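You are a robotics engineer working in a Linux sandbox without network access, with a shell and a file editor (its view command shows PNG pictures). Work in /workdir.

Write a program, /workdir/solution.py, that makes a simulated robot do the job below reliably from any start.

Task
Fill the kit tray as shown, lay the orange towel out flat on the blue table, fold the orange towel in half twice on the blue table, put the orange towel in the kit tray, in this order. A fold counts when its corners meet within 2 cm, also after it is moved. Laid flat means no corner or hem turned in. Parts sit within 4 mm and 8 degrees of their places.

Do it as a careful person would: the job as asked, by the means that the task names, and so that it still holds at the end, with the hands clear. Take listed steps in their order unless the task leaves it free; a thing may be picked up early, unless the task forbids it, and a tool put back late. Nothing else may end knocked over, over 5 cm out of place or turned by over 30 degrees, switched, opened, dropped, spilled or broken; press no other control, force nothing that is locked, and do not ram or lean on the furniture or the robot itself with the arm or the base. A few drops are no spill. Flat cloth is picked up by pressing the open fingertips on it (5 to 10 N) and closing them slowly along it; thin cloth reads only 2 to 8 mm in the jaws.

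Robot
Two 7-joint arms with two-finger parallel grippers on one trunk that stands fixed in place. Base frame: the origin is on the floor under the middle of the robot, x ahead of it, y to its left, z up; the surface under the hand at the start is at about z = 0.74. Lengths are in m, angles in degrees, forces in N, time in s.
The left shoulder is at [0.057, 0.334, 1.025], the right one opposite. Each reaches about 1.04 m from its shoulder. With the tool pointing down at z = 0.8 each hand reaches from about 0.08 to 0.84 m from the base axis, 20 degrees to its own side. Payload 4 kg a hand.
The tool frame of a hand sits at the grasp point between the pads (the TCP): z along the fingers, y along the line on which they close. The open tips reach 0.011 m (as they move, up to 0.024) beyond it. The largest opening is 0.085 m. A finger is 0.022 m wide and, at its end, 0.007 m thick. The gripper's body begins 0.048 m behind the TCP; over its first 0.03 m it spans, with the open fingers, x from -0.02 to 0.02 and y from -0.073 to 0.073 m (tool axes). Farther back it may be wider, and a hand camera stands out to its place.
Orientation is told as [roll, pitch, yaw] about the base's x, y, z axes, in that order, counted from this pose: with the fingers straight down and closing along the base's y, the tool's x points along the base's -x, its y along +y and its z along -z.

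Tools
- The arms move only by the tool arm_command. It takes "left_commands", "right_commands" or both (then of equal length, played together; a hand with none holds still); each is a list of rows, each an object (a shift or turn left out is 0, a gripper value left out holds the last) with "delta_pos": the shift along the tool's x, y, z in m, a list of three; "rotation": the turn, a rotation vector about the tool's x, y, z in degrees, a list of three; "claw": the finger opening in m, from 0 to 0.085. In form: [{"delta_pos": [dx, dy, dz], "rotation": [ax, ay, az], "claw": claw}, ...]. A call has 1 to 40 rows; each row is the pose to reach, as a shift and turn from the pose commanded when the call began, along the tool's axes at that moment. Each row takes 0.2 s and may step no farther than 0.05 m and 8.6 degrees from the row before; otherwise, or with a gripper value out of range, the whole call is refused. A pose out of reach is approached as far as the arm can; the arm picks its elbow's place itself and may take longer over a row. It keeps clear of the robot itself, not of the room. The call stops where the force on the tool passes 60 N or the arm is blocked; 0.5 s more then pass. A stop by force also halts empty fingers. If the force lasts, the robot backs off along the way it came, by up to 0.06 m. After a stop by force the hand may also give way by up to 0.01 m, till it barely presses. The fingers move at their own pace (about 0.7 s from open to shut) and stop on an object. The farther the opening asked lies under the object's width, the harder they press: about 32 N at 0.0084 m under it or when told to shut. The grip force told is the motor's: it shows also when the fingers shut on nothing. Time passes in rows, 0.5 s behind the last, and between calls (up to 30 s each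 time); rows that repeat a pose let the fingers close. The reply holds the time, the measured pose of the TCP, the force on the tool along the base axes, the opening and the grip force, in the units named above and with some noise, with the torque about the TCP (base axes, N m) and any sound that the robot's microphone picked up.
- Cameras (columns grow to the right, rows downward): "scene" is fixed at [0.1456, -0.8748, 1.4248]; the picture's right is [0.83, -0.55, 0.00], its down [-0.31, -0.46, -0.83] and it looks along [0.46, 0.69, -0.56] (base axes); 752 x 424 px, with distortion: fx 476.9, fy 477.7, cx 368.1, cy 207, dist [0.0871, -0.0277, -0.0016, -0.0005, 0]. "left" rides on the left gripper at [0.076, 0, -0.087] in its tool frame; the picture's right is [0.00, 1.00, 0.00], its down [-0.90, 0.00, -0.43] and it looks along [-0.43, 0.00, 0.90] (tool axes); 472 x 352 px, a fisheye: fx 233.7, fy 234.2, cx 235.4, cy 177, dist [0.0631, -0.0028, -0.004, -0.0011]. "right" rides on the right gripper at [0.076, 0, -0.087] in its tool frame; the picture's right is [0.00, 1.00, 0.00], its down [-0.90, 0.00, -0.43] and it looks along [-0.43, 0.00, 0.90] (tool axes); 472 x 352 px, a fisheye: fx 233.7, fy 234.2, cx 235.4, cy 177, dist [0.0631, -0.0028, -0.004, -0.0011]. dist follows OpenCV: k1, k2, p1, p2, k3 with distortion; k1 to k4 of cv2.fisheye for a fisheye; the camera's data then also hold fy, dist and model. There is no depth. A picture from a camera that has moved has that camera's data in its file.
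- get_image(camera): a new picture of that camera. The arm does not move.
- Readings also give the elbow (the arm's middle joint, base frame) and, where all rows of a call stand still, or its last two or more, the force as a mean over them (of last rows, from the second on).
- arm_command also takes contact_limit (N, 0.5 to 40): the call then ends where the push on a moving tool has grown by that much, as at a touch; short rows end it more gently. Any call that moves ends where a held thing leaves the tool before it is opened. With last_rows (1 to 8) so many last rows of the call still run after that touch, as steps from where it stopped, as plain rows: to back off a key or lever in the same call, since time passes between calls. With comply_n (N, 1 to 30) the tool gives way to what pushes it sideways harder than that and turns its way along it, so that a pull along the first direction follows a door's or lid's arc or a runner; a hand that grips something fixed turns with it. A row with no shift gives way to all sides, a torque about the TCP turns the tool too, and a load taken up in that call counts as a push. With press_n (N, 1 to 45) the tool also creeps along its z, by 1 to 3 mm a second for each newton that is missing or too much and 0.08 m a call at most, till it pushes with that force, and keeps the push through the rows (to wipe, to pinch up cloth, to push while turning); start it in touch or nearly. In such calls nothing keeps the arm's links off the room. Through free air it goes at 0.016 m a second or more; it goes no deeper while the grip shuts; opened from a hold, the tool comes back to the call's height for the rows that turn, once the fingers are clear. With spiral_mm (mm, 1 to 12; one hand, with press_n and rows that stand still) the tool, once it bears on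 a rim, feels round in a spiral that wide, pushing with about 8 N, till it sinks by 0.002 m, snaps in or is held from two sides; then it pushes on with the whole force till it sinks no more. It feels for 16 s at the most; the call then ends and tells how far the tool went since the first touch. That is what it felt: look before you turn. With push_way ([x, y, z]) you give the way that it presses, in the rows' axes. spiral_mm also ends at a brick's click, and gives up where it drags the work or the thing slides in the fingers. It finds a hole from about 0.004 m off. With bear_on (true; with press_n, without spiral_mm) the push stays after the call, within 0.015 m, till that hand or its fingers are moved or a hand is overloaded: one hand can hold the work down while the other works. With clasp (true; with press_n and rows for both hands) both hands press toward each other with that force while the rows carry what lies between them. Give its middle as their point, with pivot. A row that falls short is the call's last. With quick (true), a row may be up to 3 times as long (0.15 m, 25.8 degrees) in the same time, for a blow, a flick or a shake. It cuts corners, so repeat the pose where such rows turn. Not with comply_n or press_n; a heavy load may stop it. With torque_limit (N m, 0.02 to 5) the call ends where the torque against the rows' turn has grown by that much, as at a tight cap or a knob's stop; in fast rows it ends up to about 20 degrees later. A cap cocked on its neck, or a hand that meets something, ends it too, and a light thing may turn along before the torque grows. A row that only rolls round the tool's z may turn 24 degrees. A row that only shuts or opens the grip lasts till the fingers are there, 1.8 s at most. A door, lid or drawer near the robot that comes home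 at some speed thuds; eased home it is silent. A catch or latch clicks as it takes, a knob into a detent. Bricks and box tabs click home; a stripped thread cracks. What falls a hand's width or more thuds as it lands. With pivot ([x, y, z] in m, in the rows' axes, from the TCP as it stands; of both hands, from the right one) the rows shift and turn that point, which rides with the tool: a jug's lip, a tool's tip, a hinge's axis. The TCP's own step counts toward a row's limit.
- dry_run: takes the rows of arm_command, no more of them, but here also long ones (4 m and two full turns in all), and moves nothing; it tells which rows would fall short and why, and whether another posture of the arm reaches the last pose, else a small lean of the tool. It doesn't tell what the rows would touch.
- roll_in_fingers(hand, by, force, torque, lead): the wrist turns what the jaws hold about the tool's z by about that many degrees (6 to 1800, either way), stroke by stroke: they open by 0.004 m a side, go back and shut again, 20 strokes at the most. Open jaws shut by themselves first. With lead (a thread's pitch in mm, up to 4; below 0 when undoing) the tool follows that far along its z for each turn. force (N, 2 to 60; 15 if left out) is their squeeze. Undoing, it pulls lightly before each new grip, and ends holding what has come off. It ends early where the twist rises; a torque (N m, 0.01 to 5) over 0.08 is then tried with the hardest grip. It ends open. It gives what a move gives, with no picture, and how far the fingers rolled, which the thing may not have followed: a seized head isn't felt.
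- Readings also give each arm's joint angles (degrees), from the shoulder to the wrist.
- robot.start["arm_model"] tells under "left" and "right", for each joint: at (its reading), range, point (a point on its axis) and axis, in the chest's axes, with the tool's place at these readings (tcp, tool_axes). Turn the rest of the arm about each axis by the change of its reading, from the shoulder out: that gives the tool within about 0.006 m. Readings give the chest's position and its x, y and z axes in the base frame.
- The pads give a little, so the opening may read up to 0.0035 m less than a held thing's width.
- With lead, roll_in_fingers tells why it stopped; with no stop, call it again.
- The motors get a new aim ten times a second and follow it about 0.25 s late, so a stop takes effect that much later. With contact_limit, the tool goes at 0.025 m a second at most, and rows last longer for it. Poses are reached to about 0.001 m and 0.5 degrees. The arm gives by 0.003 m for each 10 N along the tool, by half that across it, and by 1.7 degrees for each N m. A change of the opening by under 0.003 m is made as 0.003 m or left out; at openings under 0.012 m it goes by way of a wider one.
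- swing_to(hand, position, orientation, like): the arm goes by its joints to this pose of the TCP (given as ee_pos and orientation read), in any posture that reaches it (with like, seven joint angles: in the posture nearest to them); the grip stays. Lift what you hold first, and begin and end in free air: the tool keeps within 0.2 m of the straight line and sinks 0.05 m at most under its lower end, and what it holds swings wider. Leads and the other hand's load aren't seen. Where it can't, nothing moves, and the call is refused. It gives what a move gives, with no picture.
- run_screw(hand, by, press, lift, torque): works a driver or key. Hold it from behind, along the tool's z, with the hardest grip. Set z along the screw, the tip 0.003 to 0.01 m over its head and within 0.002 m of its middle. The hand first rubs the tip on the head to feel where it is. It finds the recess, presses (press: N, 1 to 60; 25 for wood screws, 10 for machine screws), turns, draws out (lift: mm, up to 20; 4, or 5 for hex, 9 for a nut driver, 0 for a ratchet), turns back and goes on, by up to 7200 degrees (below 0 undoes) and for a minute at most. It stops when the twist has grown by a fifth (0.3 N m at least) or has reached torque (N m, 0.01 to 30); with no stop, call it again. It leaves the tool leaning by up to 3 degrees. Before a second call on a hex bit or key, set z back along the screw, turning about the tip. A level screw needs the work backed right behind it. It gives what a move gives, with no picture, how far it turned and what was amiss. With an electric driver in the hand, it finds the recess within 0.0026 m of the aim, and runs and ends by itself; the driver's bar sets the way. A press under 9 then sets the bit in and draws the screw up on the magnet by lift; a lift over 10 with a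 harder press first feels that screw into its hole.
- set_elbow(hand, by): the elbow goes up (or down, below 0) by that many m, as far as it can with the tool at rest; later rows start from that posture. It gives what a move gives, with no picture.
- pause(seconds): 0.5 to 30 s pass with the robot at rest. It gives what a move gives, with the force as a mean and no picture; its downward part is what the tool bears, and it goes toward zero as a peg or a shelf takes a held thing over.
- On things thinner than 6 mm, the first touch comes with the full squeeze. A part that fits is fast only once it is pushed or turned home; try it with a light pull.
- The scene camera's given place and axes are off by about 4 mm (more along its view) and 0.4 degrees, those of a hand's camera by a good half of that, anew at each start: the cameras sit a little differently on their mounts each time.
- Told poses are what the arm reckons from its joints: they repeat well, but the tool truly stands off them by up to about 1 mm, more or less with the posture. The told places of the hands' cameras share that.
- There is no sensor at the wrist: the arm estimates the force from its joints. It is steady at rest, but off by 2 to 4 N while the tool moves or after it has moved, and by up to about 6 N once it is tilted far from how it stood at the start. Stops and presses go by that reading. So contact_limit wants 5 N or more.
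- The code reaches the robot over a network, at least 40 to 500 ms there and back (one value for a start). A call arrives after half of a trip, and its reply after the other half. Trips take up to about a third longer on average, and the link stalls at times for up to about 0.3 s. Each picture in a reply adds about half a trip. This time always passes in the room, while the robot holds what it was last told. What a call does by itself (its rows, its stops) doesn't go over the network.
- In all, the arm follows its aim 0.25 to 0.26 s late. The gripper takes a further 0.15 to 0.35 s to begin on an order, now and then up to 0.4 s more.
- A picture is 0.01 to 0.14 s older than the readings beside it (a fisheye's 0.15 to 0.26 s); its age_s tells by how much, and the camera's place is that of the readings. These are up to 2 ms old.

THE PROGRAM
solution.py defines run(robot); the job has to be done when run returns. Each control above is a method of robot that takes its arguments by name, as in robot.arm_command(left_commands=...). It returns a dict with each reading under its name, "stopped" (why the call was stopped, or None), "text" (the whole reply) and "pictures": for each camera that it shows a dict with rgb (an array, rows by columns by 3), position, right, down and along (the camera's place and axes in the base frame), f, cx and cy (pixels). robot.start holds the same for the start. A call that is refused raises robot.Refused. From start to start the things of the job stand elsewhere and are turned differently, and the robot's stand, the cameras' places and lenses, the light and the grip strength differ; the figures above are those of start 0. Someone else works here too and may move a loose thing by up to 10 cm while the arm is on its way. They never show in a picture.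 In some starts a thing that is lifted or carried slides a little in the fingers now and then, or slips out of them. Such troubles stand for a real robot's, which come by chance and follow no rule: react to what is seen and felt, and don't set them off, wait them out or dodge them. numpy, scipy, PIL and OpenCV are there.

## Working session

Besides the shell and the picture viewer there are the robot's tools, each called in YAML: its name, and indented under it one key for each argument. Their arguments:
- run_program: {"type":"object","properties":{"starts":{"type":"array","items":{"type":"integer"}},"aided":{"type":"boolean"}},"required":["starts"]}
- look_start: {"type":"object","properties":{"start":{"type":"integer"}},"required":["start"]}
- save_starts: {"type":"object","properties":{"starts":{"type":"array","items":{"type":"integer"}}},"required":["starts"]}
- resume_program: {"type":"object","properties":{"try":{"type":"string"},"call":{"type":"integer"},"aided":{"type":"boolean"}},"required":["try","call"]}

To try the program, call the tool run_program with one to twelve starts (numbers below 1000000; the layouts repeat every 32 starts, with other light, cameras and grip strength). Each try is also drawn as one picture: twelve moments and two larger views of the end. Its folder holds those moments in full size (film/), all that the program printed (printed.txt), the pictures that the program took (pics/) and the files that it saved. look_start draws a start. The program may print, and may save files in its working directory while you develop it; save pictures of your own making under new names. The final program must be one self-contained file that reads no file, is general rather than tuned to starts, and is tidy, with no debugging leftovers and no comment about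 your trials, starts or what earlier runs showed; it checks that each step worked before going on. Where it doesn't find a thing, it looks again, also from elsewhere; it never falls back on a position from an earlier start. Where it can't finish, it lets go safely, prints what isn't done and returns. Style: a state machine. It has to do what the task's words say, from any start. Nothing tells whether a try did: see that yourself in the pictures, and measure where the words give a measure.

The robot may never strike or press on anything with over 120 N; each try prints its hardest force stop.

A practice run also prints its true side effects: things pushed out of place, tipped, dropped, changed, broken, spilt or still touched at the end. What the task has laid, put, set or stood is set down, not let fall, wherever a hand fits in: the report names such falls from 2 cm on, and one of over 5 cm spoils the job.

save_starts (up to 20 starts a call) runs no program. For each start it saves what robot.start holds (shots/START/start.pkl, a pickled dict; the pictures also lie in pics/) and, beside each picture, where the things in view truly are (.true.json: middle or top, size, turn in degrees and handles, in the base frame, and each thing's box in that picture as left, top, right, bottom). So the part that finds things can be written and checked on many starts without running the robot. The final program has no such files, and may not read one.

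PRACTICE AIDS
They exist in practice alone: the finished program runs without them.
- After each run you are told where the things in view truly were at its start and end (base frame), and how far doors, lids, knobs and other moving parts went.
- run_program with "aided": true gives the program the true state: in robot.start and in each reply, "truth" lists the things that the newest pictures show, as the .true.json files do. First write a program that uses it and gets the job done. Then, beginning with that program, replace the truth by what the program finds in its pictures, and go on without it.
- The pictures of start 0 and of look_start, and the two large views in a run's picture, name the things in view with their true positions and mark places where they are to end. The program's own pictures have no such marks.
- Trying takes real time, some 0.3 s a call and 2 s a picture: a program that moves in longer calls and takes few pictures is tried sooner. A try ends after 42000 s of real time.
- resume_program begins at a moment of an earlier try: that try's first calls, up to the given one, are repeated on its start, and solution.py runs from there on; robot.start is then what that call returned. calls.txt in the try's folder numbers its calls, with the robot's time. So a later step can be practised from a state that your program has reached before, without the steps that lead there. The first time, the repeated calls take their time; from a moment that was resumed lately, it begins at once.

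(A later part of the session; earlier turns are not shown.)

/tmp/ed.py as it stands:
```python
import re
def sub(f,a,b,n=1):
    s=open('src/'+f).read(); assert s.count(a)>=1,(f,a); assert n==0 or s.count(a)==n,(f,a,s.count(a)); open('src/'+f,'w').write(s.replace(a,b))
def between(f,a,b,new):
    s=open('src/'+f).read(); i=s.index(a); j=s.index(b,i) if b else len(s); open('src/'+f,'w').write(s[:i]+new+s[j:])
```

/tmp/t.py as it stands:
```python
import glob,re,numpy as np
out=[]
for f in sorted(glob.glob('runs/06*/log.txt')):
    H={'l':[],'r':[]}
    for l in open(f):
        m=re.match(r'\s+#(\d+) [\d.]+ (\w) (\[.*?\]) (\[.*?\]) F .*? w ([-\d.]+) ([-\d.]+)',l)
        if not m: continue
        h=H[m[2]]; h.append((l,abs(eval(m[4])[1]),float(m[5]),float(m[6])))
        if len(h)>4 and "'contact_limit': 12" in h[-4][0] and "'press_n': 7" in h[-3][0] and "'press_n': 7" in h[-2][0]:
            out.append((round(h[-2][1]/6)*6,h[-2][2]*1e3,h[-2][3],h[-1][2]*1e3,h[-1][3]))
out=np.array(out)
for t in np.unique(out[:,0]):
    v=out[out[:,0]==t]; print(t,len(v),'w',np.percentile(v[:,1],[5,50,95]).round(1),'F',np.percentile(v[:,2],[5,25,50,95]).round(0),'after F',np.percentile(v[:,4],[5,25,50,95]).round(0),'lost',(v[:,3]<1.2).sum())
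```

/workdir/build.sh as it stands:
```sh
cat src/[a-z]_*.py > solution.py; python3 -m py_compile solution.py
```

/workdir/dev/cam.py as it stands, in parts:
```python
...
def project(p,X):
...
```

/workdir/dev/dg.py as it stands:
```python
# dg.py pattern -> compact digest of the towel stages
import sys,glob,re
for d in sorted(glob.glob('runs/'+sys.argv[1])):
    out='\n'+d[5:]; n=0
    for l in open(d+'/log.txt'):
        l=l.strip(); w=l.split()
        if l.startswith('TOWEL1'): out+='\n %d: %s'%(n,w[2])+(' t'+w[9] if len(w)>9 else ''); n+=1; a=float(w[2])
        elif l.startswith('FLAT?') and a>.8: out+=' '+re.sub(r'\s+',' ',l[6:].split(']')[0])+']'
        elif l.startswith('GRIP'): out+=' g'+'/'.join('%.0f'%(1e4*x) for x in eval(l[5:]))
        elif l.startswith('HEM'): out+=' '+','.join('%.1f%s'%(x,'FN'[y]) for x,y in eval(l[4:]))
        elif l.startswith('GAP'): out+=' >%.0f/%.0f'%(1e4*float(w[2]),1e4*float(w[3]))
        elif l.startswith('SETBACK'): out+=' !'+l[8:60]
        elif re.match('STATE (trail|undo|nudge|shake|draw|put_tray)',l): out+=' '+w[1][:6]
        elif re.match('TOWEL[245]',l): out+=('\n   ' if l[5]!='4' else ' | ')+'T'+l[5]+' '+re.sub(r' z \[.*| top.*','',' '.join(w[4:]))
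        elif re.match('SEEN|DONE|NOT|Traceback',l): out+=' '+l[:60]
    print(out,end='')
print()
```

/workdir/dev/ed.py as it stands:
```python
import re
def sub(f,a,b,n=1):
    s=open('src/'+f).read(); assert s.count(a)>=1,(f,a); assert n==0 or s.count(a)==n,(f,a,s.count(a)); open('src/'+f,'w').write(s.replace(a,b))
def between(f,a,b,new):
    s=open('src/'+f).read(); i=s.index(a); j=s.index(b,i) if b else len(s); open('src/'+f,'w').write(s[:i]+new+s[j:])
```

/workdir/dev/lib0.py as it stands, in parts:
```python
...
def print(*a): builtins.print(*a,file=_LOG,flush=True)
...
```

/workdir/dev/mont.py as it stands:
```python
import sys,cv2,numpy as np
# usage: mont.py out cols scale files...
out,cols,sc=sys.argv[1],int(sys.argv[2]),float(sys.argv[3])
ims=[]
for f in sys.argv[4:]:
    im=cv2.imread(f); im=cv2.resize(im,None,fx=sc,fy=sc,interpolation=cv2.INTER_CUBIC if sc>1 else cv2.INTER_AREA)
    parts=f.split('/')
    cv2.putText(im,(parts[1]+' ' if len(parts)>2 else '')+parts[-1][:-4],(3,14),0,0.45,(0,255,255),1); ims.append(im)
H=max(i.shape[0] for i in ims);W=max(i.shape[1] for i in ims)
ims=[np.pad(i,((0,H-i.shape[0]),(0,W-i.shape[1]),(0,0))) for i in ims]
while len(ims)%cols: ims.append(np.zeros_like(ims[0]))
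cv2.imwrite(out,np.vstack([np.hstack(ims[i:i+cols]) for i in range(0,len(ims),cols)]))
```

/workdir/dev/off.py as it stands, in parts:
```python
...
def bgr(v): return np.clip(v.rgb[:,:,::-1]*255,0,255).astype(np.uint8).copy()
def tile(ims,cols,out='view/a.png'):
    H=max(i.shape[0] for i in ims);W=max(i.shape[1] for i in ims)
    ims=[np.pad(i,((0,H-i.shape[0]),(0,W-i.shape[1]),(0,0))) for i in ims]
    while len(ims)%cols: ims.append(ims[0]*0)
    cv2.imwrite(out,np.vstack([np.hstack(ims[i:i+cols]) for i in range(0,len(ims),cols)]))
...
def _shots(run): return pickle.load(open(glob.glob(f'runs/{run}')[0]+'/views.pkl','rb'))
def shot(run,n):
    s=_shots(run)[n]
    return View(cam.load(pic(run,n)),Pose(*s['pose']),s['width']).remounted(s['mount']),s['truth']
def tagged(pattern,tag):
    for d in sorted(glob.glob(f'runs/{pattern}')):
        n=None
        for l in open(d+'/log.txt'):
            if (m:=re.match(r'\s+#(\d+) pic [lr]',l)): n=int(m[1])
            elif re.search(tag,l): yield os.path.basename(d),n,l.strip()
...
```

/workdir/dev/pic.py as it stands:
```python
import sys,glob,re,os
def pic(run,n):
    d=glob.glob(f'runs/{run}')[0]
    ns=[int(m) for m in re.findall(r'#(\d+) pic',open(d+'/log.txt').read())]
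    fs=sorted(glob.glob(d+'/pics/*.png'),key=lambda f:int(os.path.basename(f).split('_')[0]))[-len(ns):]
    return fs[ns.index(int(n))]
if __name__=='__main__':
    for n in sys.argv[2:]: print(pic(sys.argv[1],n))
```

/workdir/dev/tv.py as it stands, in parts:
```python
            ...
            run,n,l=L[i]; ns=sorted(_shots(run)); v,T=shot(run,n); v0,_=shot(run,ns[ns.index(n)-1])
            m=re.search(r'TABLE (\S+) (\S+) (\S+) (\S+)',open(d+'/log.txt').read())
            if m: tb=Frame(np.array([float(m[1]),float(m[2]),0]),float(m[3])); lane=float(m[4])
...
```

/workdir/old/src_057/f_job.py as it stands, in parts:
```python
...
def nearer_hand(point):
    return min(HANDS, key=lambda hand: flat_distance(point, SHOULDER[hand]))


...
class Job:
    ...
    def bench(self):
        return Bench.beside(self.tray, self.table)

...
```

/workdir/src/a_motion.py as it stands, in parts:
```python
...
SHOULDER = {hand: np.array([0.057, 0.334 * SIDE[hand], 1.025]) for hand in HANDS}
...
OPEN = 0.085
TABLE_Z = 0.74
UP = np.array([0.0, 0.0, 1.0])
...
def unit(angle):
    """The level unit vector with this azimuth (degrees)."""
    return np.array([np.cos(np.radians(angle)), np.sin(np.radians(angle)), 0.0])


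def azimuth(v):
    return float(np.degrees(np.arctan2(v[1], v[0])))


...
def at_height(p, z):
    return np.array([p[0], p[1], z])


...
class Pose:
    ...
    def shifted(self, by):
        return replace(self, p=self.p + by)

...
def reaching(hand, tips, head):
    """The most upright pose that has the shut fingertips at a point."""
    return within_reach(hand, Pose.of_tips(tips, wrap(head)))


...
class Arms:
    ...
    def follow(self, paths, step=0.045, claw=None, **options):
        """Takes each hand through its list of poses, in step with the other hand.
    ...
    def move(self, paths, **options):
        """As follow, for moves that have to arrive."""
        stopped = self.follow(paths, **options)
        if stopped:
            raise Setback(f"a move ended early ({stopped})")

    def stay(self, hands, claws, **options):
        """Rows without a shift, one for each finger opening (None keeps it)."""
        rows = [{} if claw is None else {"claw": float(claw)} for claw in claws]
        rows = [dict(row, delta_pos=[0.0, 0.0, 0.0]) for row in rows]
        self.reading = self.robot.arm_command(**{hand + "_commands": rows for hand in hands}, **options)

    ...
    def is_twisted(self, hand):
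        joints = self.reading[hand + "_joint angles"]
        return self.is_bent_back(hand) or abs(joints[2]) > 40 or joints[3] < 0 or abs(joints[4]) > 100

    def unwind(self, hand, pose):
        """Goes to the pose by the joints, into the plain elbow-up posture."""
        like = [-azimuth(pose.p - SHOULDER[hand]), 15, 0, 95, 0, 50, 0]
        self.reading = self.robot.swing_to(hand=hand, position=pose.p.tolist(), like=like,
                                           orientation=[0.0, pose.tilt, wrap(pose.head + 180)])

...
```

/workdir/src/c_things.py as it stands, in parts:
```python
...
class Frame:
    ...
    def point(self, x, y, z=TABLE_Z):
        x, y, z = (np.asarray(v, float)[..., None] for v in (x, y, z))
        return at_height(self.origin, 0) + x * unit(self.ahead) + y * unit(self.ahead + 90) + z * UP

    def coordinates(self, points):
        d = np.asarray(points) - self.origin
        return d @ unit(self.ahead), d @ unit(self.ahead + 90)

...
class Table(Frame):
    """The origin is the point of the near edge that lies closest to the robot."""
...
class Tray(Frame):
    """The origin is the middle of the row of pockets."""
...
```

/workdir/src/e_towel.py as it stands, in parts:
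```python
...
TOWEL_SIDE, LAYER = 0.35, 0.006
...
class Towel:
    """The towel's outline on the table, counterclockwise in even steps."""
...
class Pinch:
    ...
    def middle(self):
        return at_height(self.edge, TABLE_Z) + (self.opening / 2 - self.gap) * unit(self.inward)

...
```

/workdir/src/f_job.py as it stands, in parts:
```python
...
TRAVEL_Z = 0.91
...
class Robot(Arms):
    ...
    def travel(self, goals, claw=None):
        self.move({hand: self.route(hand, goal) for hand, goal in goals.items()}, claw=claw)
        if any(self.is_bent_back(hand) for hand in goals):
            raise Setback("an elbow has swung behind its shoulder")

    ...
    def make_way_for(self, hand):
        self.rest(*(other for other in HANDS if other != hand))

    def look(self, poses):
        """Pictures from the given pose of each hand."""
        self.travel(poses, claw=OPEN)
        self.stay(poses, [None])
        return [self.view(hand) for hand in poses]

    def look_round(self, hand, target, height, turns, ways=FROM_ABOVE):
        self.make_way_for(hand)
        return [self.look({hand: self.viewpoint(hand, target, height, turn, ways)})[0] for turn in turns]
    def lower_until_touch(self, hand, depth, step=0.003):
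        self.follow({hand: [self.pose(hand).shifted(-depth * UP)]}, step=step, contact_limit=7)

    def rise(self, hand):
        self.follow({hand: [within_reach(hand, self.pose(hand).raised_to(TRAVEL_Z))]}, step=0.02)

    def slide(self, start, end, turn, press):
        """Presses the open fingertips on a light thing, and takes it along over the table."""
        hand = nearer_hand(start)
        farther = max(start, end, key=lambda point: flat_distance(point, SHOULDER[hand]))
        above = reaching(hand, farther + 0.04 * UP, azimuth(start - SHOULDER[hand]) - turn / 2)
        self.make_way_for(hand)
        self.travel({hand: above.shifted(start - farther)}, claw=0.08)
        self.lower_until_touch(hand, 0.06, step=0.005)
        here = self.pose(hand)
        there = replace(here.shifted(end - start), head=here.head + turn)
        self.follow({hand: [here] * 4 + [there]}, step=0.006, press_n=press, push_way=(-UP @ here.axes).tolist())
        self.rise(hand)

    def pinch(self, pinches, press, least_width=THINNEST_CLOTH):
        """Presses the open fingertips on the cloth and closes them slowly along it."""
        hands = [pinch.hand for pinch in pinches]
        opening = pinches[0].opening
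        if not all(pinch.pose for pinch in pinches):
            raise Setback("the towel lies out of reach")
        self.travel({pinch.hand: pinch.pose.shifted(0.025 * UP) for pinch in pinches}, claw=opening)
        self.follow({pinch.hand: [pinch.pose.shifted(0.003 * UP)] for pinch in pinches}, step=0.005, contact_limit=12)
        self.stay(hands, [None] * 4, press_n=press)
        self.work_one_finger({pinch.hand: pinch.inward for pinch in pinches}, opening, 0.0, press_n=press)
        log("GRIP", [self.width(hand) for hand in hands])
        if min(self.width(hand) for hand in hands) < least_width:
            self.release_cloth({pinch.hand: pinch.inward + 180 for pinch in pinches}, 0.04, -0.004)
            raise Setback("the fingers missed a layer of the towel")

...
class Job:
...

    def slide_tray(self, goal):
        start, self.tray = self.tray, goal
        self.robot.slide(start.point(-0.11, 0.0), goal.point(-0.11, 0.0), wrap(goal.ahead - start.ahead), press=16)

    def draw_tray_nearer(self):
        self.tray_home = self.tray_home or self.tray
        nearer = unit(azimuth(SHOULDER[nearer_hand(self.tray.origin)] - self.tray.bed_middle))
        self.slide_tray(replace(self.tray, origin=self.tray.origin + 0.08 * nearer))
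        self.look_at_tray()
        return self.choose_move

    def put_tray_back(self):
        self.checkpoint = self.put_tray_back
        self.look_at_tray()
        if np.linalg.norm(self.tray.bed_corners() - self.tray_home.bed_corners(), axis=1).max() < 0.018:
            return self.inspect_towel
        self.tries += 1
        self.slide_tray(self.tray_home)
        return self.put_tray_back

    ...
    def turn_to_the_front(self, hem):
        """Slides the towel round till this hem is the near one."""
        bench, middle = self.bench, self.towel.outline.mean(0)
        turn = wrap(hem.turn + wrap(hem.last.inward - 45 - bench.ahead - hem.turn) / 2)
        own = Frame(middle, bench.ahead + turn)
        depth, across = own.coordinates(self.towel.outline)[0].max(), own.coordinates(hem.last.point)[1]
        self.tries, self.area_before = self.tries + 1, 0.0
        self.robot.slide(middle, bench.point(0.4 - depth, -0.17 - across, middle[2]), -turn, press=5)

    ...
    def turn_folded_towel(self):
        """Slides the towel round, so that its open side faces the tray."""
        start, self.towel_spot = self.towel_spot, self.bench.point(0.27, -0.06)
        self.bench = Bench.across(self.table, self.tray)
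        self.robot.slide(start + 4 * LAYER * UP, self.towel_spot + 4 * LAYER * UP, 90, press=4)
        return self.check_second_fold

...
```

```bash
cd /workdir && cat > /tmp/t2.py <<'E'
exec(open('dev/off.py').read())
for run in ('060_start514','060_start546'):
    last=None;o=[]
    for _,n,l in tagged(run,'^TRAY'):
        T=_shots(run)[n]['truth']['kit tray_top']; s=(*T['top'][:2],T['yaw'])
        if s!=last: o.append('%d:%.3f,%.3f,%d'%(n,*s))
        last=s
    print(' '.join(o[:20]))
E
python3 /tmp/t2.py; grep -A12 "STATE put_tray" runs/060_start514/log.txt | grep "{" | head -8 | cut -c1-250; grep -B2 "SETBACK a move" runs/060_start546/log.txt | cut -c1-350; rm -f view/a.png; python3 dev/mont.py view/a.png 2 1.0 $(ls runs/060_start514/film/* | sed -n '10p;11p')
```

```text
17:0.771,0.212,-45 38:0.696,0.226,-48 139:0.697,0.226,-48 203:0.697,0.227,-47 210:0.774,0.218,-31 217:0.774,0.217,-31 224:0.775,0.217,-31 238:0.777,0.217,-31 245:0.778,0.217,-31 266:0.779,0.217,-31 294:0.780,0.217,-31 322:0.781,0.217,-31 336:0.782,0.217,-31 364:0.783,0.217,-31 392:0.784,0.217,-31
17:0.771,0.212,-45 38:0.695,0.228,-48 104:0.695,0.227,-48 138:0.695,0.228,-48 216:0.694,0.228,-47 223:0.774,0.220,-29 237:0.780,0.220,-30 244:0.779,0.217,-35 251:0.782,0.217,-34 321:0.783,0.217,-34 328:0.784,0.217,-34 342:0.784,0.216,-34 349:0.788,0.216,-35 363:0.782,0.216,-36 377:0.785,0.216,-35 384:0.788,0.215,-35 391:0.783,0.215,-37 405:0.788,0.215,-37 412:0.781,0.215,-38 426:0.785,0.214,-39
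   #205 422.2 l [0.7294, 0.259, 0.7577] [0.1, 7.8, 172.4] F [-1.1, -1.7, 2.7] w 0.08 0.2 q [25, 66, 46, 63, -49, 60, 28] {'contact_limit': 7} ["stopped in row 13 (left hand): the force on the tool changed by as much as was asked; the commanded pose n
   #206 426.1 l [0.8047, 0.251, 0.7564] [0.3, 8.2, 174.6] F [-2.5, -1.0, 15.9] w 0.08 7.1 q [16, 76, 46, 34, -47, 72, 14] {'press_n': 16} 
   #212 436.7 l [0.796, 0.2578, 0.7578] [-0.2, 8.1, -178.9] F [-1.7, -1.4, 2.7] w 0.0803 0.6 q [18, 74, 46, 38, -46, 70, 8] {'contact_limit': 7} ["stopped in row 12 (left hand): the force on the tool changed by as much as was asked; the commanded pos
   #213 438.6 l [0.8043, 0.252, 0.7575] [-0.1, 8.5, 167.9] F [-4.3, -1.7, 14.8] w 0.0796 6.2 q [16, 75, 43, 35, -45, 71, 20] {'press_n': 16} 
   #219 449.6 l [0.7963, 0.2581, 0.7576] [0.0, 7.7, -178.6] F [-0.2, -0.8, 1.7] w 0.0803 0.6 q [17, 75, 45, 37, -45, 71, 8] {'contact_limit': 7} ["stopped in row 13 (left hand): the force on the tool changed by as much as was asked; the commanded pos
   #220 451.5 l [0.8045, 0.2514, 0.7573] [0.1, 8.0, 167.8] F [-2.0, 2.0, 13.6] w 0.0796 6.3 q [15, 75, 42, 33, -44, 72, 20] {'press_n': 16} 
   #226 462.5 l [0.7965, 0.2573, 0.7577] [0.0, 8.1, -178.8] F [0.7, -1.4, 2.0] w 0.0803 0.4 q [17, 74, 43, 38, -44, 70, 8] {'contact_limit': 7} ["stopped in row 12 (left hand): the force on the tool changed by as much as was asked; the commanded pose
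   #227 464.3 l [0.8049, 0.2512, 0.7575] [0.0, 8.2, 167.5] F [-0.2, -2.2, 14.3] w 0.0796 6.7 q [15, 75, 40, 34, -42, 71, 20] {'press_n': 16} 
STATE choose_move
   #127 286.0 l [0.709, 0.4324, 0.9093] [-0.1, 37.2, 151.7] F [0.0, -0.1, 0.7] w 0.0851 0.1 q [-54, 89, -110, 86, -87, -73, 176]  ['left hand out of reach, approached as far as the arm can: row 19 (row 19: joint 7 at its end (1 is at the shoulder); short by 0.007 m and 5.0 degrees)']
SETBACK a move ended early (out of reach)
```

View /workdir/view/a.png

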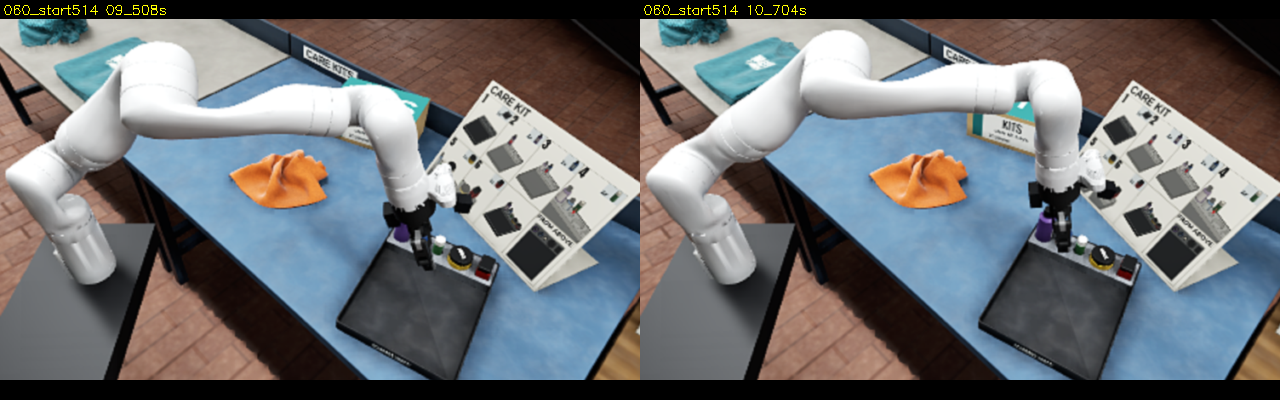

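```bash
cd /workdir && cat > /tmp/e.py <<'E'
exec(open('dev/ed.py').read())
between('f_job.py','    def slide(self, start, end, turn, press):','    def pinch(self','''    def slide_cloth(self, start, end, turn):
        """Presses the open fingertips on the cloth, and takes it along over the table."""
        hand = nearer_hand(start)
        head = azimuth(start - SHOULDER[hand]) - turn / 2
        self.make_way_for(hand)
        self.travel({hand: reaching(hand, at_height(start, TABLE_Z + 0.05), head)}, claw=0.08)
        self.lower_until_touch(hand, 0.07, step=0.005)
        here = self.pose(hand)
        there = replace(here.shifted(at_height(end - start, 0.0)), head=here.head + turn)
        self.follow({hand: [here, there]}, step=0.006, press_n=4.5)
        self.rise(hand)

''')
sub('f_job.py','self.robot.slide(middle, bench.point(0.4 - depth, -0.17 - across, middle[2]), -turn, press=5)','self.robot.slide_cloth(middle, bench.point(0.4 - depth, -0.17 - across), -turn)')
sub('f_job.py','self.robot.slide(start + 4 * LAYER * UP, self.towel_spot + 4 * LAYER * UP, 90, press=4)','self.robot.slide_cloth(start, self.towel_spot, 90)')
between('f_job.py','    def slide_tray(self, goal):','    def draw_tray_nearer','''    def slide_tray(self, goal):
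        """Takes the tray by its left wall, and slides it over the table."""
        robot, hand = self.robot, nearer_hand(goal.origin)
        start, end = (reaching(hand, tray.point(-0.16, Tray.HALF_WIDTH - Tray.WALL / 2, TABLE_Z + 0.015), tray.ahead)
                      for tray in (self.tray, goal))
        robot.make_way_for(hand)
        robot.travel({hand: start.shifted(0.04 * UP)}, claw=0.03)
        robot.move({hand: [start]}, step=0.005, contact_limit=10)
        robot.stay([hand], [0.012, 0.002, None])
        self.tray = goal
        robot.follow({hand: [end]}, step=0.005, contact_limit=15)
        robot.stay([hand], [0.03, None])
        robot.rise(hand)

''')
sub('f_job.py','''        self.travel(poses, claw=OPEN)
        self.stay(poses, [None])
''','''        self.travel(poses, claw=OPEN)
        for hand, pose in poses.items():
            if self.is_twisted(hand) and pose.p[2] > TRAVEL_Z + 0.12:
                self.unwind(hand, pose)
        self.stay(poses, [None])
''')
sub('f_job.py','''.max() < 0.018:
            return self.inspect_towel''','''.max() < 0.02:
            return self.inspect_towel''')
E
python3 /tmp/e.py; sh build.sh
```

```text
(no output)
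```

run_program:
  starts: [514,546,578,610]
  aided: true

```text
start 514: the program ran to its end; ended at 776 s after 351 calls; force stops 0; side effects: none; picture: runs/061_start514/film.png
truly, at the start (base frame, m): gloss bottle middle [0.215, 0.9, 0.798], turned 161.0 degrees; rain repellent bottle middle [0.469, 0.489, 0.783], turned -78.0 degrees; scent vial middle [0.322, 0.701, 0.773], turned 36.0 degrees; wax pot middle [0.195, 0.57, 0.764], turned -96.0 degrees; applicator block middle [0.245, 0.761, 0.766], turned 176.0 degrees; orange towel middle [0.495, 0.636, 0.76], its own corners [[0.462, 0.721, 0.743], [0.599, 0.671, 0.746], [0.599, 0.555, 0.743], [0.325, 0.64, 0.743]], 34% lying open; blue table top [0.674, 0.59, 0.74], turned -45.0 degrees; kit tray top [0.771, 0.212, 0.744], turned -45.0 degrees
truly, at the end (base frame, m): gloss bottle middle [0.815, 0.397, 0.806], turned 86.0 degrees; rain repellent bottle middle [0.849, 0.363, 0.791], turned -137.0 degrees; scent vial middle [0.878, 0.333, 0.781], turned -39.0 degrees; wax pot middle [0.915, 0.296, 0.772], turned -96.0 degrees; applicator block middle [0.954, 0.256, 0.774], turned 135.0 degrees; orange towel middle [0.531, 0.478, 0.744], its own corners [[0.392, 0.463, 0.743], [0.562, 0.718, 0.743], [0.763, 0.449, 0.744], [0.489, 0.244, 0.749]], 92% lying open; blue table top [0.674, 0.59, 0.74], turned -45.0 degrees; kit tray top [0.773, 0.217, 0.744], turned -45.0 degrees; kit tray middle [0.798, 0.241, 0.756], turned -45.0 degrees; kit carton middle [0.756, 0.842, 0.8], turned -28.0 degrees
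Setback in spread_towel: a move ended early (stopped in row 12 (right hand): the held thing left the tool; the commanded pose is now the measured one)
Setback in spread_towel: a move ended early (out of reach)

start 546: the program ran to its end; ended at 1090 s after 463 calls; force stops 0; side effects: none; picture: runs/061_start546/film.png
truly, at the start (base frame, m): gloss bottle middle [0.215, 0.9, 0.798], turned 161.0 degrees; rain repellent bottle middle [0.469, 0.489, 0.783], turned -78.0 degrees; scent vial middle [0.322, 0.7, 0.773], turned 36.0 degrees; wax pot middle [0.195, 0.57, 0.764], turned -96.0 degrees; applicator block middle [0.245, 0.761, 0.766], turned 176.0 degrees; orange towel middle [0.495, 0.636, 0.76], its own corners [[0.462, 0.721, 0.743], [0.599, 0.671, 0.746], [0.599, 0.555, 0.743], [0.325, 0.639, 0.743]], 34% lying open; blue table top [0.675, 0.59, 0.74], turned -45.0 degrees; kit tray top [0.771, 0.212, 0.744], turned -45.0 degrees
truly, at the end (base frame, m): gloss bottle middle [0.82, 0.392, 0.806], turned 88.0 degrees; rain repellent bottle middle [0.855, 0.36, 0.791], turned -135.0 degrees; scent vial middle [0.885, 0.331, 0.781], turned -53.0 degrees; wax pot middle [0.922, 0.296, 0.772], turned -90.0 degrees; applicator block middle [0.964, 0.259, 0.774], turned 137.0 degrees; orange towel middle [0.778, 0.216, 0.755], its own corners [[0.886, 0.214, 0.747], [0.892, 0.21, 0.753], [0.892, 0.206, 0.758], [0.878, 0.226, 0.773]], 27% lying open; kit tray top [0.784, 0.211, 0.744], turned -43.0 degrees
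Done: the tray is filled, and the towel lies folded in it.

start 578: the program ran to its end; ended at 1048 s after 445 calls; force stops 0; side effects: none; picture: runs/061_start578/film.png
truly, at the start (base frame, m): gloss bottle middle [0.215, 0.9, 0.798], turned 161.0 degrees; rain repellent bottle middle [0.469, 0.489, 0.783], turned -78.0 degrees; scent vial middle [0.322, 0.7, 0.773], turned 36.0 degrees; wax pot middle [0.195, 0.57, 0.764], turned -96.0 degrees; applicator block middle [0.245, 0.761, 0.766], turned 176.0 degrees; orange towel middle [0.495, 0.636, 0.76], its own corners [[0.462, 0.721, 0.743], [0.599, 0.671, 0.746], [0.599, 0.555, 0.743], [0.325, 0.639, 0.743]], 34% lying open; blue table top [0.675, 0.59, 0.74], turned -45.0 degrees; kit tray top [0.771, 0.212, 0.744], turned -45.0 degrees
truly, at the end (base frame, m): gloss bottle middle [0.814, 0.395, 0.806], turned 86.0 degrees; rain repellent bottle middle [0.848, 0.361, 0.791], turned -138.0 degrees; scent vial middle [0.877, 0.332, 0.781], turned -54.0 degrees; wax pot middle [0.912, 0.295, 0.772], turned -96.0 degrees; applicator block middle [0.952, 0.256, 0.774], turned 135.0 degrees; orange towel middle [0.551, 0.462, 0.748], its own corners [[0.729, 0.405, 0.745], [0.438, 0.28, 0.743], [0.584, 0.365, 0.762], [0.54, 0.679, 0.743]], 58% lying open; blue table top [0.675, 0.59, 0.74], turned -45.0 degrees; kit tray top [0.771, 0.215, 0.744], turned -45.0 degrees; kit tray middle [0.796, 0.24, 0.756], turned -45.0 degrees; kit carton middle [0.757, 0.841, 0.8], turned -28.0 degrees
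Setback in pick_part: the fingers did not close on the rain repellent bottle
Setback in pick_towel_up: the fingers missed a layer of the towel
Setback in pick_towel_up: the fingers missed a layer of the towel

start 610: the program ran to its end; ended at 1230 s after 480 calls; force stops 0; side effects: none; picture: runs/061_start610/film.png
truly, at the start (base frame, m): gloss bottle middle [0.215, 0.9, 0.798], turned 161.0 degrees; rain repellent bottle middle [0.469, 0.489, 0.783], turned -78.0 degrees; scent vial middle [0.322, 0.7, 0.773], turned 36.0 degrees; wax pot middle [0.195, 0.57, 0.764], turned -96.0 degrees; applicator block middle [0.245, 0.761, 0.766], turned 176.0 degrees; orange towel middle [0.495, 0.636, 0.76], its own corners [[0.462, 0.721, 0.743], [0.599, 0.671, 0.746], [0.599, 0.555, 0.743], [0.325, 0.639, 0.743]], 34% lying open; blue table top [0.675, 0.59, 0.74], turned -45.0 degrees; kit tray top [0.771, 0.212, 0.744], turned -45.0 degrees
truly, at the end (base frame, m): gloss bottle middle [0.819, 0.386, 0.806], turned 83.0 degrees; rain repellent bottle middle [0.853, 0.353, 0.791], turned -122.0 degrees; scent vial middle [0.883, 0.324, 0.781], turned -38.0 degrees; wax pot middle [0.92, 0.288, 0.772], turned -91.0 degrees; applicator block middle [0.961, 0.249, 0.774], turned 137.0 degrees; orange towel middle [0.494, 0.531, 0.75], its own corners [[0.553, 0.329, 0.743], [0.47, 0.607, 0.743], [0.334, 0.71, 0.745], [0.582, 0.537, 0.745]], 42% lying open; blue table top [0.675, 0.59, 0.74], turned -45.0 degrees; kit tray top [0.781, 0.204, 0.744], turned -44.0 degrees
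Setback in pick_part: the applicator block has moved
Setback in spread_towel: a move ended early (out of reach)
```

```bash
cd /workdir; python3 dev/dg.py "061_*" | cut -c1-400; python3 /tmp/t.py; sed -i 's/060_/061_/g' /tmp/t2.py; python3 /tmp/t2.py
```

```text
061_start514 !V0 draw_t put_tr put_tr
 0: 0.34 t75 5.6F,6.8N,8.4N
 1: 0.40 t53 1.8N,6.4N,7.2F g48/20 !a move ended early (stopped in row 12 (right hand):  trail_
 2: 0.39 t34 5.5F,5.9N,6.0N
 3: 0.34 t31 3.7N,4.9N,7.7N g44/32 >40/29
 4: 0.84 t32 [337 301 274 336] 3.4F,3.9F,4.2N g29/44 !a move ended early (out of reach)
 5: 0.89 t22 [337 329 274 336] 2.4N,3.9F,4.0F
 6: 0.90 t23 [333 325 279 339] 3.0N,3.4F,4.1F
 7: 0.90 t23 [332 323 280 339] 3.0N,3.8F,4.1F
 8: 0.90 t23 [334 325 278 337] 2.8N,3.9F,4.1F
 9: 0.90 t23 [334 325 280 337] 2.7N,3.7F,4.2F
 10: 0.90 t23 [334 323 280 339] 2.9N,3.8F,4.1F
061_start546 !V0 draw_t put_tr put_tr
 0: 0.34 t75 5.5F,6.8N,8.9N
 1: 0.37 t52 2.4N,6.4N,7.0F g43/32 >43/29
 2: 0.99 t8 [341 337 344 342] g43/32
   T2 357 176 L (-0 -13) R (-3 1) g95 | T4 184 175 (-3 -15) (2 -11) (1 -10) MAX 16 | T4 181 176 (-4 -16) (1 -11) (1 -11) MAX 17 g128
   T5 192 187 (-1 -9) (2 -3) (-1 6) MAX 15 shake_ g40 trail_
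 3: 0.34 t45  g32 trail_
 4: 0.43 t33 6.4N
 5: 0.39 t34 7.2N g36/40 >32/36
 6: 0.96 t8 [339 333 337 340] g29/43
   T2 363 174 L (-1 -10) R (2 13) g128 | T4 182 184 (-5 -16) (-7 -12) (-13 -19) MAX 23 | T4 181 181 (-4 -17) (-5 -14) (-13 -20) MAX 24 g115
   T5 190 182 (-3 -24) (-0 -21) (-2 -14) MAX 24
061_start578 !V0 draw_t !the fingers did not close on the rain repellent bott put_tr put_tr
 0: 0.34 t75 5.9F,7.1N,8.7N
 1: 0.37 t52 2.7N,6.7N,7.0F g57/27 >57/27
 2: 0.98 t11 [340 338 342 340] g57/27
   T2 367 175 ROUGH L (1 -16) R (-5 -2) shake_ g51 trail_
 3: 0.34 t53 4.8N,6.7N,8.4F
 4: 0.33 t55 4.1N,6.2N,8.2F g33/81 g3 !the fingers missed a layer of the towel
 5: 0.34 t47 5.3N,6.5N,8.5F g27/69 g0 !the fingers missed a layer of the towel
 6: 0.35 t42 6.3N,8.5F g60/84 g72 >57/27
 7: 0.60 t35 6.9N,7.3F,8.4N
 8: 0.55 t38 4.7N,6.1F,6.3F
 9: 0.56 t34 4.5N,5.6F,7.4N
 10: 0.56 t35 4.7N,5.6F,7.4N
061_start610 !V0 draw_t !the applicator block has moved put_tr put_tr
 0: 0.34 t75 5.8F,6.9N
 1: 0.39 t53 2.1N,6.5N,7.0F g40/29 >40/24
 2: 0.98 t11 [341 339 344 340] g40/29
   T2 359 178 L (5 -16) R (-9 -6) g77 | T4 184 177 (1 -14) (-2 -11) (3 -4) MAX 14 | T4 182 176 (1 -13) (-2 -12) (3 -4) MAX 13 g99
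   T5 190 184 (-0 -7) (-2 -6) (-3 6) MAX 13 shake_ g44 trail_
 3: 0.31 t46 7.1N,10.8F
 4: 0.34 t40 6.6F,7.0N,7.2N
 5: 0.34 t46 4.3N,8.0F,8.3N g29/84 g64 >24/40
 6: 0.43 t33 7.5F,9.1F,9.3F
 7: 0.47 t33 5.5N,7.5F,7.6N
 8: 0.45 t33 5.5N,7.0F,8.5N g40/40 >35/40
 9: 0.38 t48 5.6F,6.5F,10.1F
 10: 0.35 t40 5.3N,6.1N,6.9N g29/40 !a move ended early (out of reach) trail_
0.0 17 w [2.9 4.  5.8] F [ 4. 17. 28. 43.] after F [ 5. 17. 28. 43.] lost 0
12.0 2 w [3.  3.4 3.9] F [33. 34. 35. 38.] after F [33. 34. 35. 37.] lost 0
18.0 1 w [4. 4. 4.] F [20. 20. 20. 20.] after F [19. 19. 19. 19.] lost 0
24.0 3 w [4.6 6.9 8.2] F [ 7.  7.  8. 31.] after F [ 0.  1.  1. 29.] lost 0
30.0 6 w [2.8 3.2 8.3] F [ 8. 12. 25. 40.] after F [ 0.  6. 24. 39.] lost 0
36.0 3 w [2.2 4.  4.3] F [24. 27. 30. 37.] after F [25. 27. 29. 37.] lost 0
42.0 1 w [3.2 3.2 3.2] F [22. 22. 22. 22.] after F [23. 23. 23. 23.] lost 0
48.0 2 w [2.7 2.8 2.9] F [37. 38. 39. 40.] after F [37. 37. 38. 40.] lost 0
17:0.771,0.212,-45 41:0.690,0.228,-45 209:0.691,0.229,-45 218:0.773,0.217,-45
17:0.771,0.212,-45 41:0.691,0.226,-45 180:0.694,0.229,-47 211:0.693,0.229,-47 220:0.774,0.215,-45 341:0.784,0.211,-43
```

```bash
cd /workdir && cat > /tmp/t3.py <<'E'
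exec(open('dev/off.py').read())
log=lambda *a:None
ims=[]
for run,tag,k in (('061_start546','^TOWEL5',0),('061_start610','^TOWEL5',0),('061_start578','^TOWEL2',0)):
    _,n,l=list(tagged(run,tag))[k]; ns=sorted(_shots(run)); v,T=shot(run,n); v0,_=shot(run,ns[ns.index(n)-1])
    tb=Table(np.array([.36,.366,0]),45.4,-.7,.58); t=Towel(tb,45,[v0,v],int(tag[-1])); tt=T['kit tray_top']; tr=Tray(np.array(tt['top'])+.157*unit(tt['yaw']+90),tt['yaw']+90)
    x,y=tr.coordinates(t.outline); print(run,t.size,t.area/np.prod(t.size),t.is_smooth,x.min(),x.max(),abs(y).max())
    for w in (v0,v):
        im=bgr(w); cv2.polylines(im,[np.int32(w.project(t.outline))],True,(0,255,0)); ims.append(im)
tile(ims,3)
E
rm -f view/a.png; python3 /tmp/t3.py
```

```text
061_start546 (0.1921208815266794, 0.1870355550373907) 0.930804398147747 True -0.2645055249380949 -0.05584024360219267 0.1283401874682913
061_start610 (0.19023786570758167, 0.1843175258106487) 0.9401904405586892 True -0.25569480956305707 -0.05758846122632507 0.1240221818426061
061_start578 (0.17534514184152208, 0.3685160656593156) 0.9515378695169122 True -0.3379604908364926 0.028857359324311844 0.4598615049009241
```

View /workdir/view/a.png

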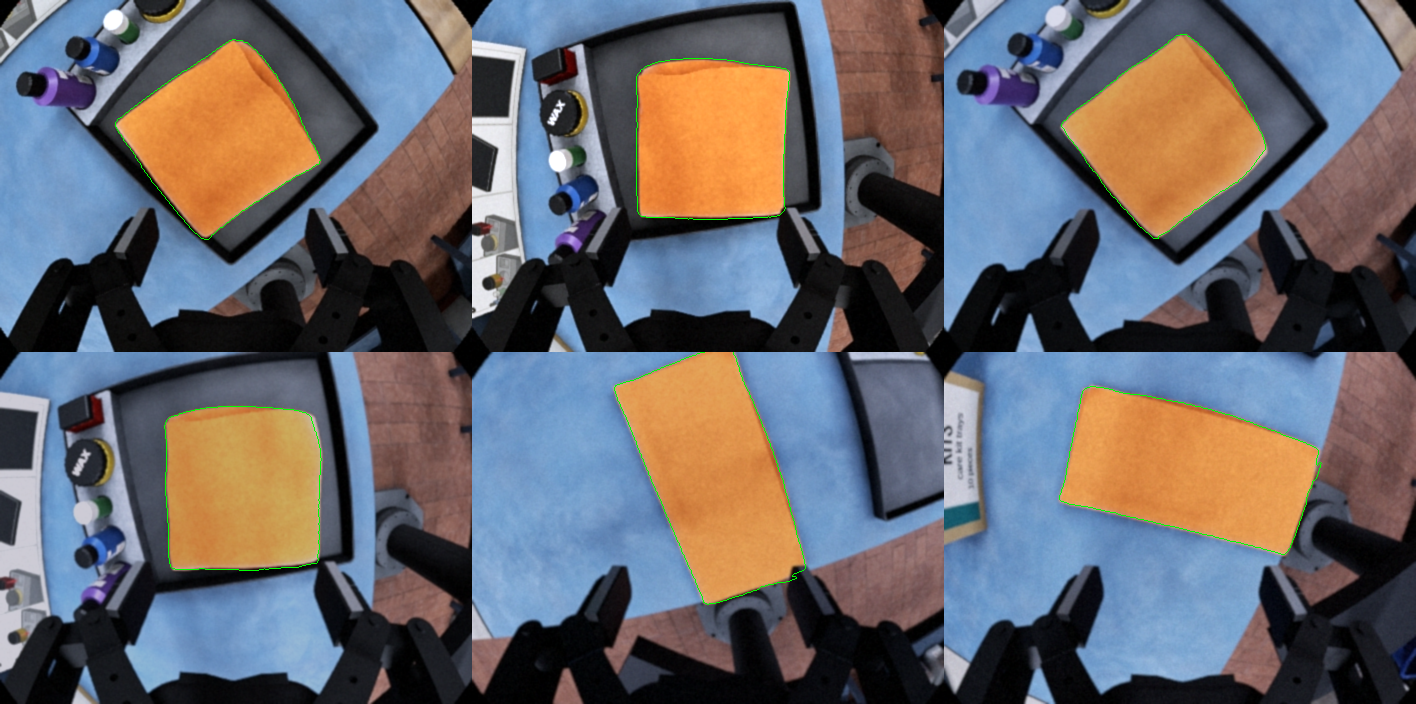

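```bash
cd /workdir && rm -f view/a.png; COLS=6 CELL=.0024 python3 dev/tv.py "061_start514:1,2,3,4,5,6" "061_start578:4,5,7,8,9,10" "061_start610:7,9,10,12,13,14"; grep -B3 "SETBACK a move ended early (out" runs/061_start514/log.txt runs/061_start610/log.txt | cut -c28-380 | grep reach
```

```text
  #286 649.0 l [0.7057, 0.5174, 0.8761] [2.7, -8.6, 94.3] F [1.9, 0.5, -1.0] w 0.0029 33.0 q [-18, 63, -22, 37, 28, 85, 90]  ['right hand out of reach, approached as far as the arm can: row 2 (row 2: joint 4 at its end (1 is at the shoulder); short by 0.016 m and 6.0 degrees)']
  #286 649.0 r [0.4538, 0.3572, 0.8593] [4.8, -20.5, -2.6] F [1.4, 0.8, -0.2] w 0.004 33.1 q [67, 80, -19, 1, 36, 87, 112]  ['right hand out of reach, approached as far as the arm can: row 2 (row 2: joint 4 at its end (1 is at the shoulder); short by 0.016 m and 6.0 degrees)']
ETBACK a move ended early (out of reach)
  #472 1200.3 l [0.6274, 0.4425, 0.9136] [2.3, 4.1, 127.1] F [-2.1, -1.5, -0.2] w 0.0029 43.1 q [-10, 43, 8, 68, -11, 70, 73]  ['right hand out of reach, approached as far as the arm can: row 4 (row 4: joint 4 at its end (1 is at the shoulder); short by 0.009 m and 3.0 degrees)']
  #472 1200.3 r [0.5128, 0.271, 0.9083] [7.5, -2.5, -19.8] F [0.8, 3.1, -0.4] w 0.0035 36.3 q [53, 74, 4, 2, -4, 96, 108]  ['right hand out of reach, approached as far as the arm can: row 4 (row 4: joint 4 at its end (1 is at the shoulder); short by 0.009 m and 3.0 degrees)']
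ETBACK a move ended early (out of reach)
```

View /workdir/view/a.png

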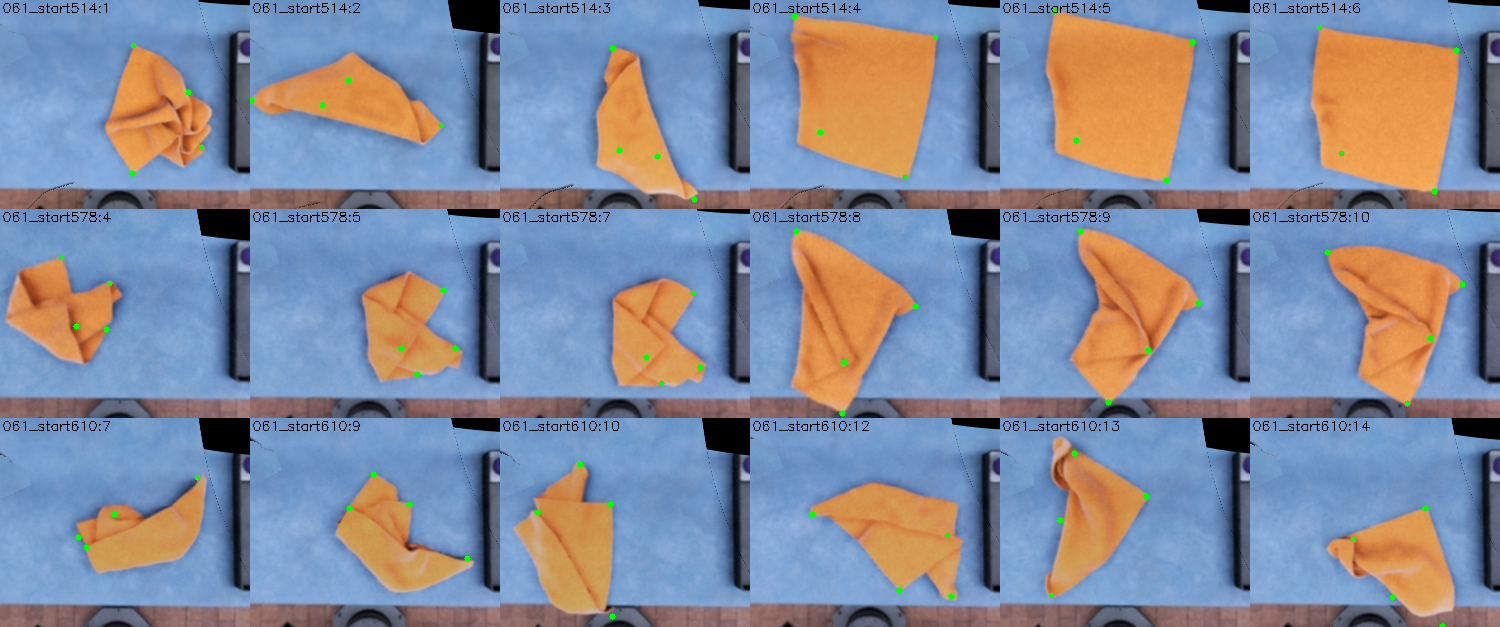

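```bash
cd /workdir && cat > /tmp/t3.py <<'E'
exec(open('dev/off.py').read())
log=lambda *a:None
_d=deepest_shadow; V=[]
def deepest_shadow(*a): V.append(_d(*a)); return V[-1]
res={}
for pat in ('052_*','054_*','055_*','058_*','059_*','061_*'):
  for run,n,l in tagged(pat,'^TOWEL[245]'):
    ns=sorted(_shots(run)); v,T=shot(run,n); v0,_=shot(run,ns[ns.index(n)-1])
    m=re.search(r'TABLE (\S+) (\S+) (\S+) (\S+)',open(f'runs/{run}/log.txt').read())
    tb=Table(np.array([float(m[1]),float(m[2]),0]),float(m[3]),-.65,.55); V.clear()
    try: Towel(tb,tb.ahead,[v0,v],int(l[5]))
    except Setback: continue
    res.setdefault(l[5],[]).append((round(float(min(V)),3),round(float(max(V)),3),run))
for k in res: r=sorted(res[k]); print(k,len(r),'median',r[len(r)//2][:2],r[-6:])
E
python3 /tmp/t3.py
```

```text
2 45 median (0.019, 0.023) [(0.024, 0.026, '054_start115'), (0.024, 0.026, '055_start128'), (0.025, 0.031, '052_start85'), (0.027, 0.03, '054_start107'), (0.031, 0.032, '061_start546'), (0.549, 0.607, '061_start578')]
4 49 median (0.021, 0.023) [(0.025, 0.035, '061_start546'), (0.027, 0.028, '052_start83'), (0.027, 0.029, '052_start80'), (0.028, 0.033, '052_start85'), (0.196, 0.32, '054_start109'), (0.236, 0.346, '052_start81')]
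5 52 median (0.022, 0.025) [(0.034, 0.035, '054_start116'), (0.035, 0.039, '054_start114'), (0.038, 0.039, '052_start86'), (0.1, 0.121, '054_start114'), (0.243, 0.294, '054_start109'), (0.261, 0.266, '054_start109')]
```

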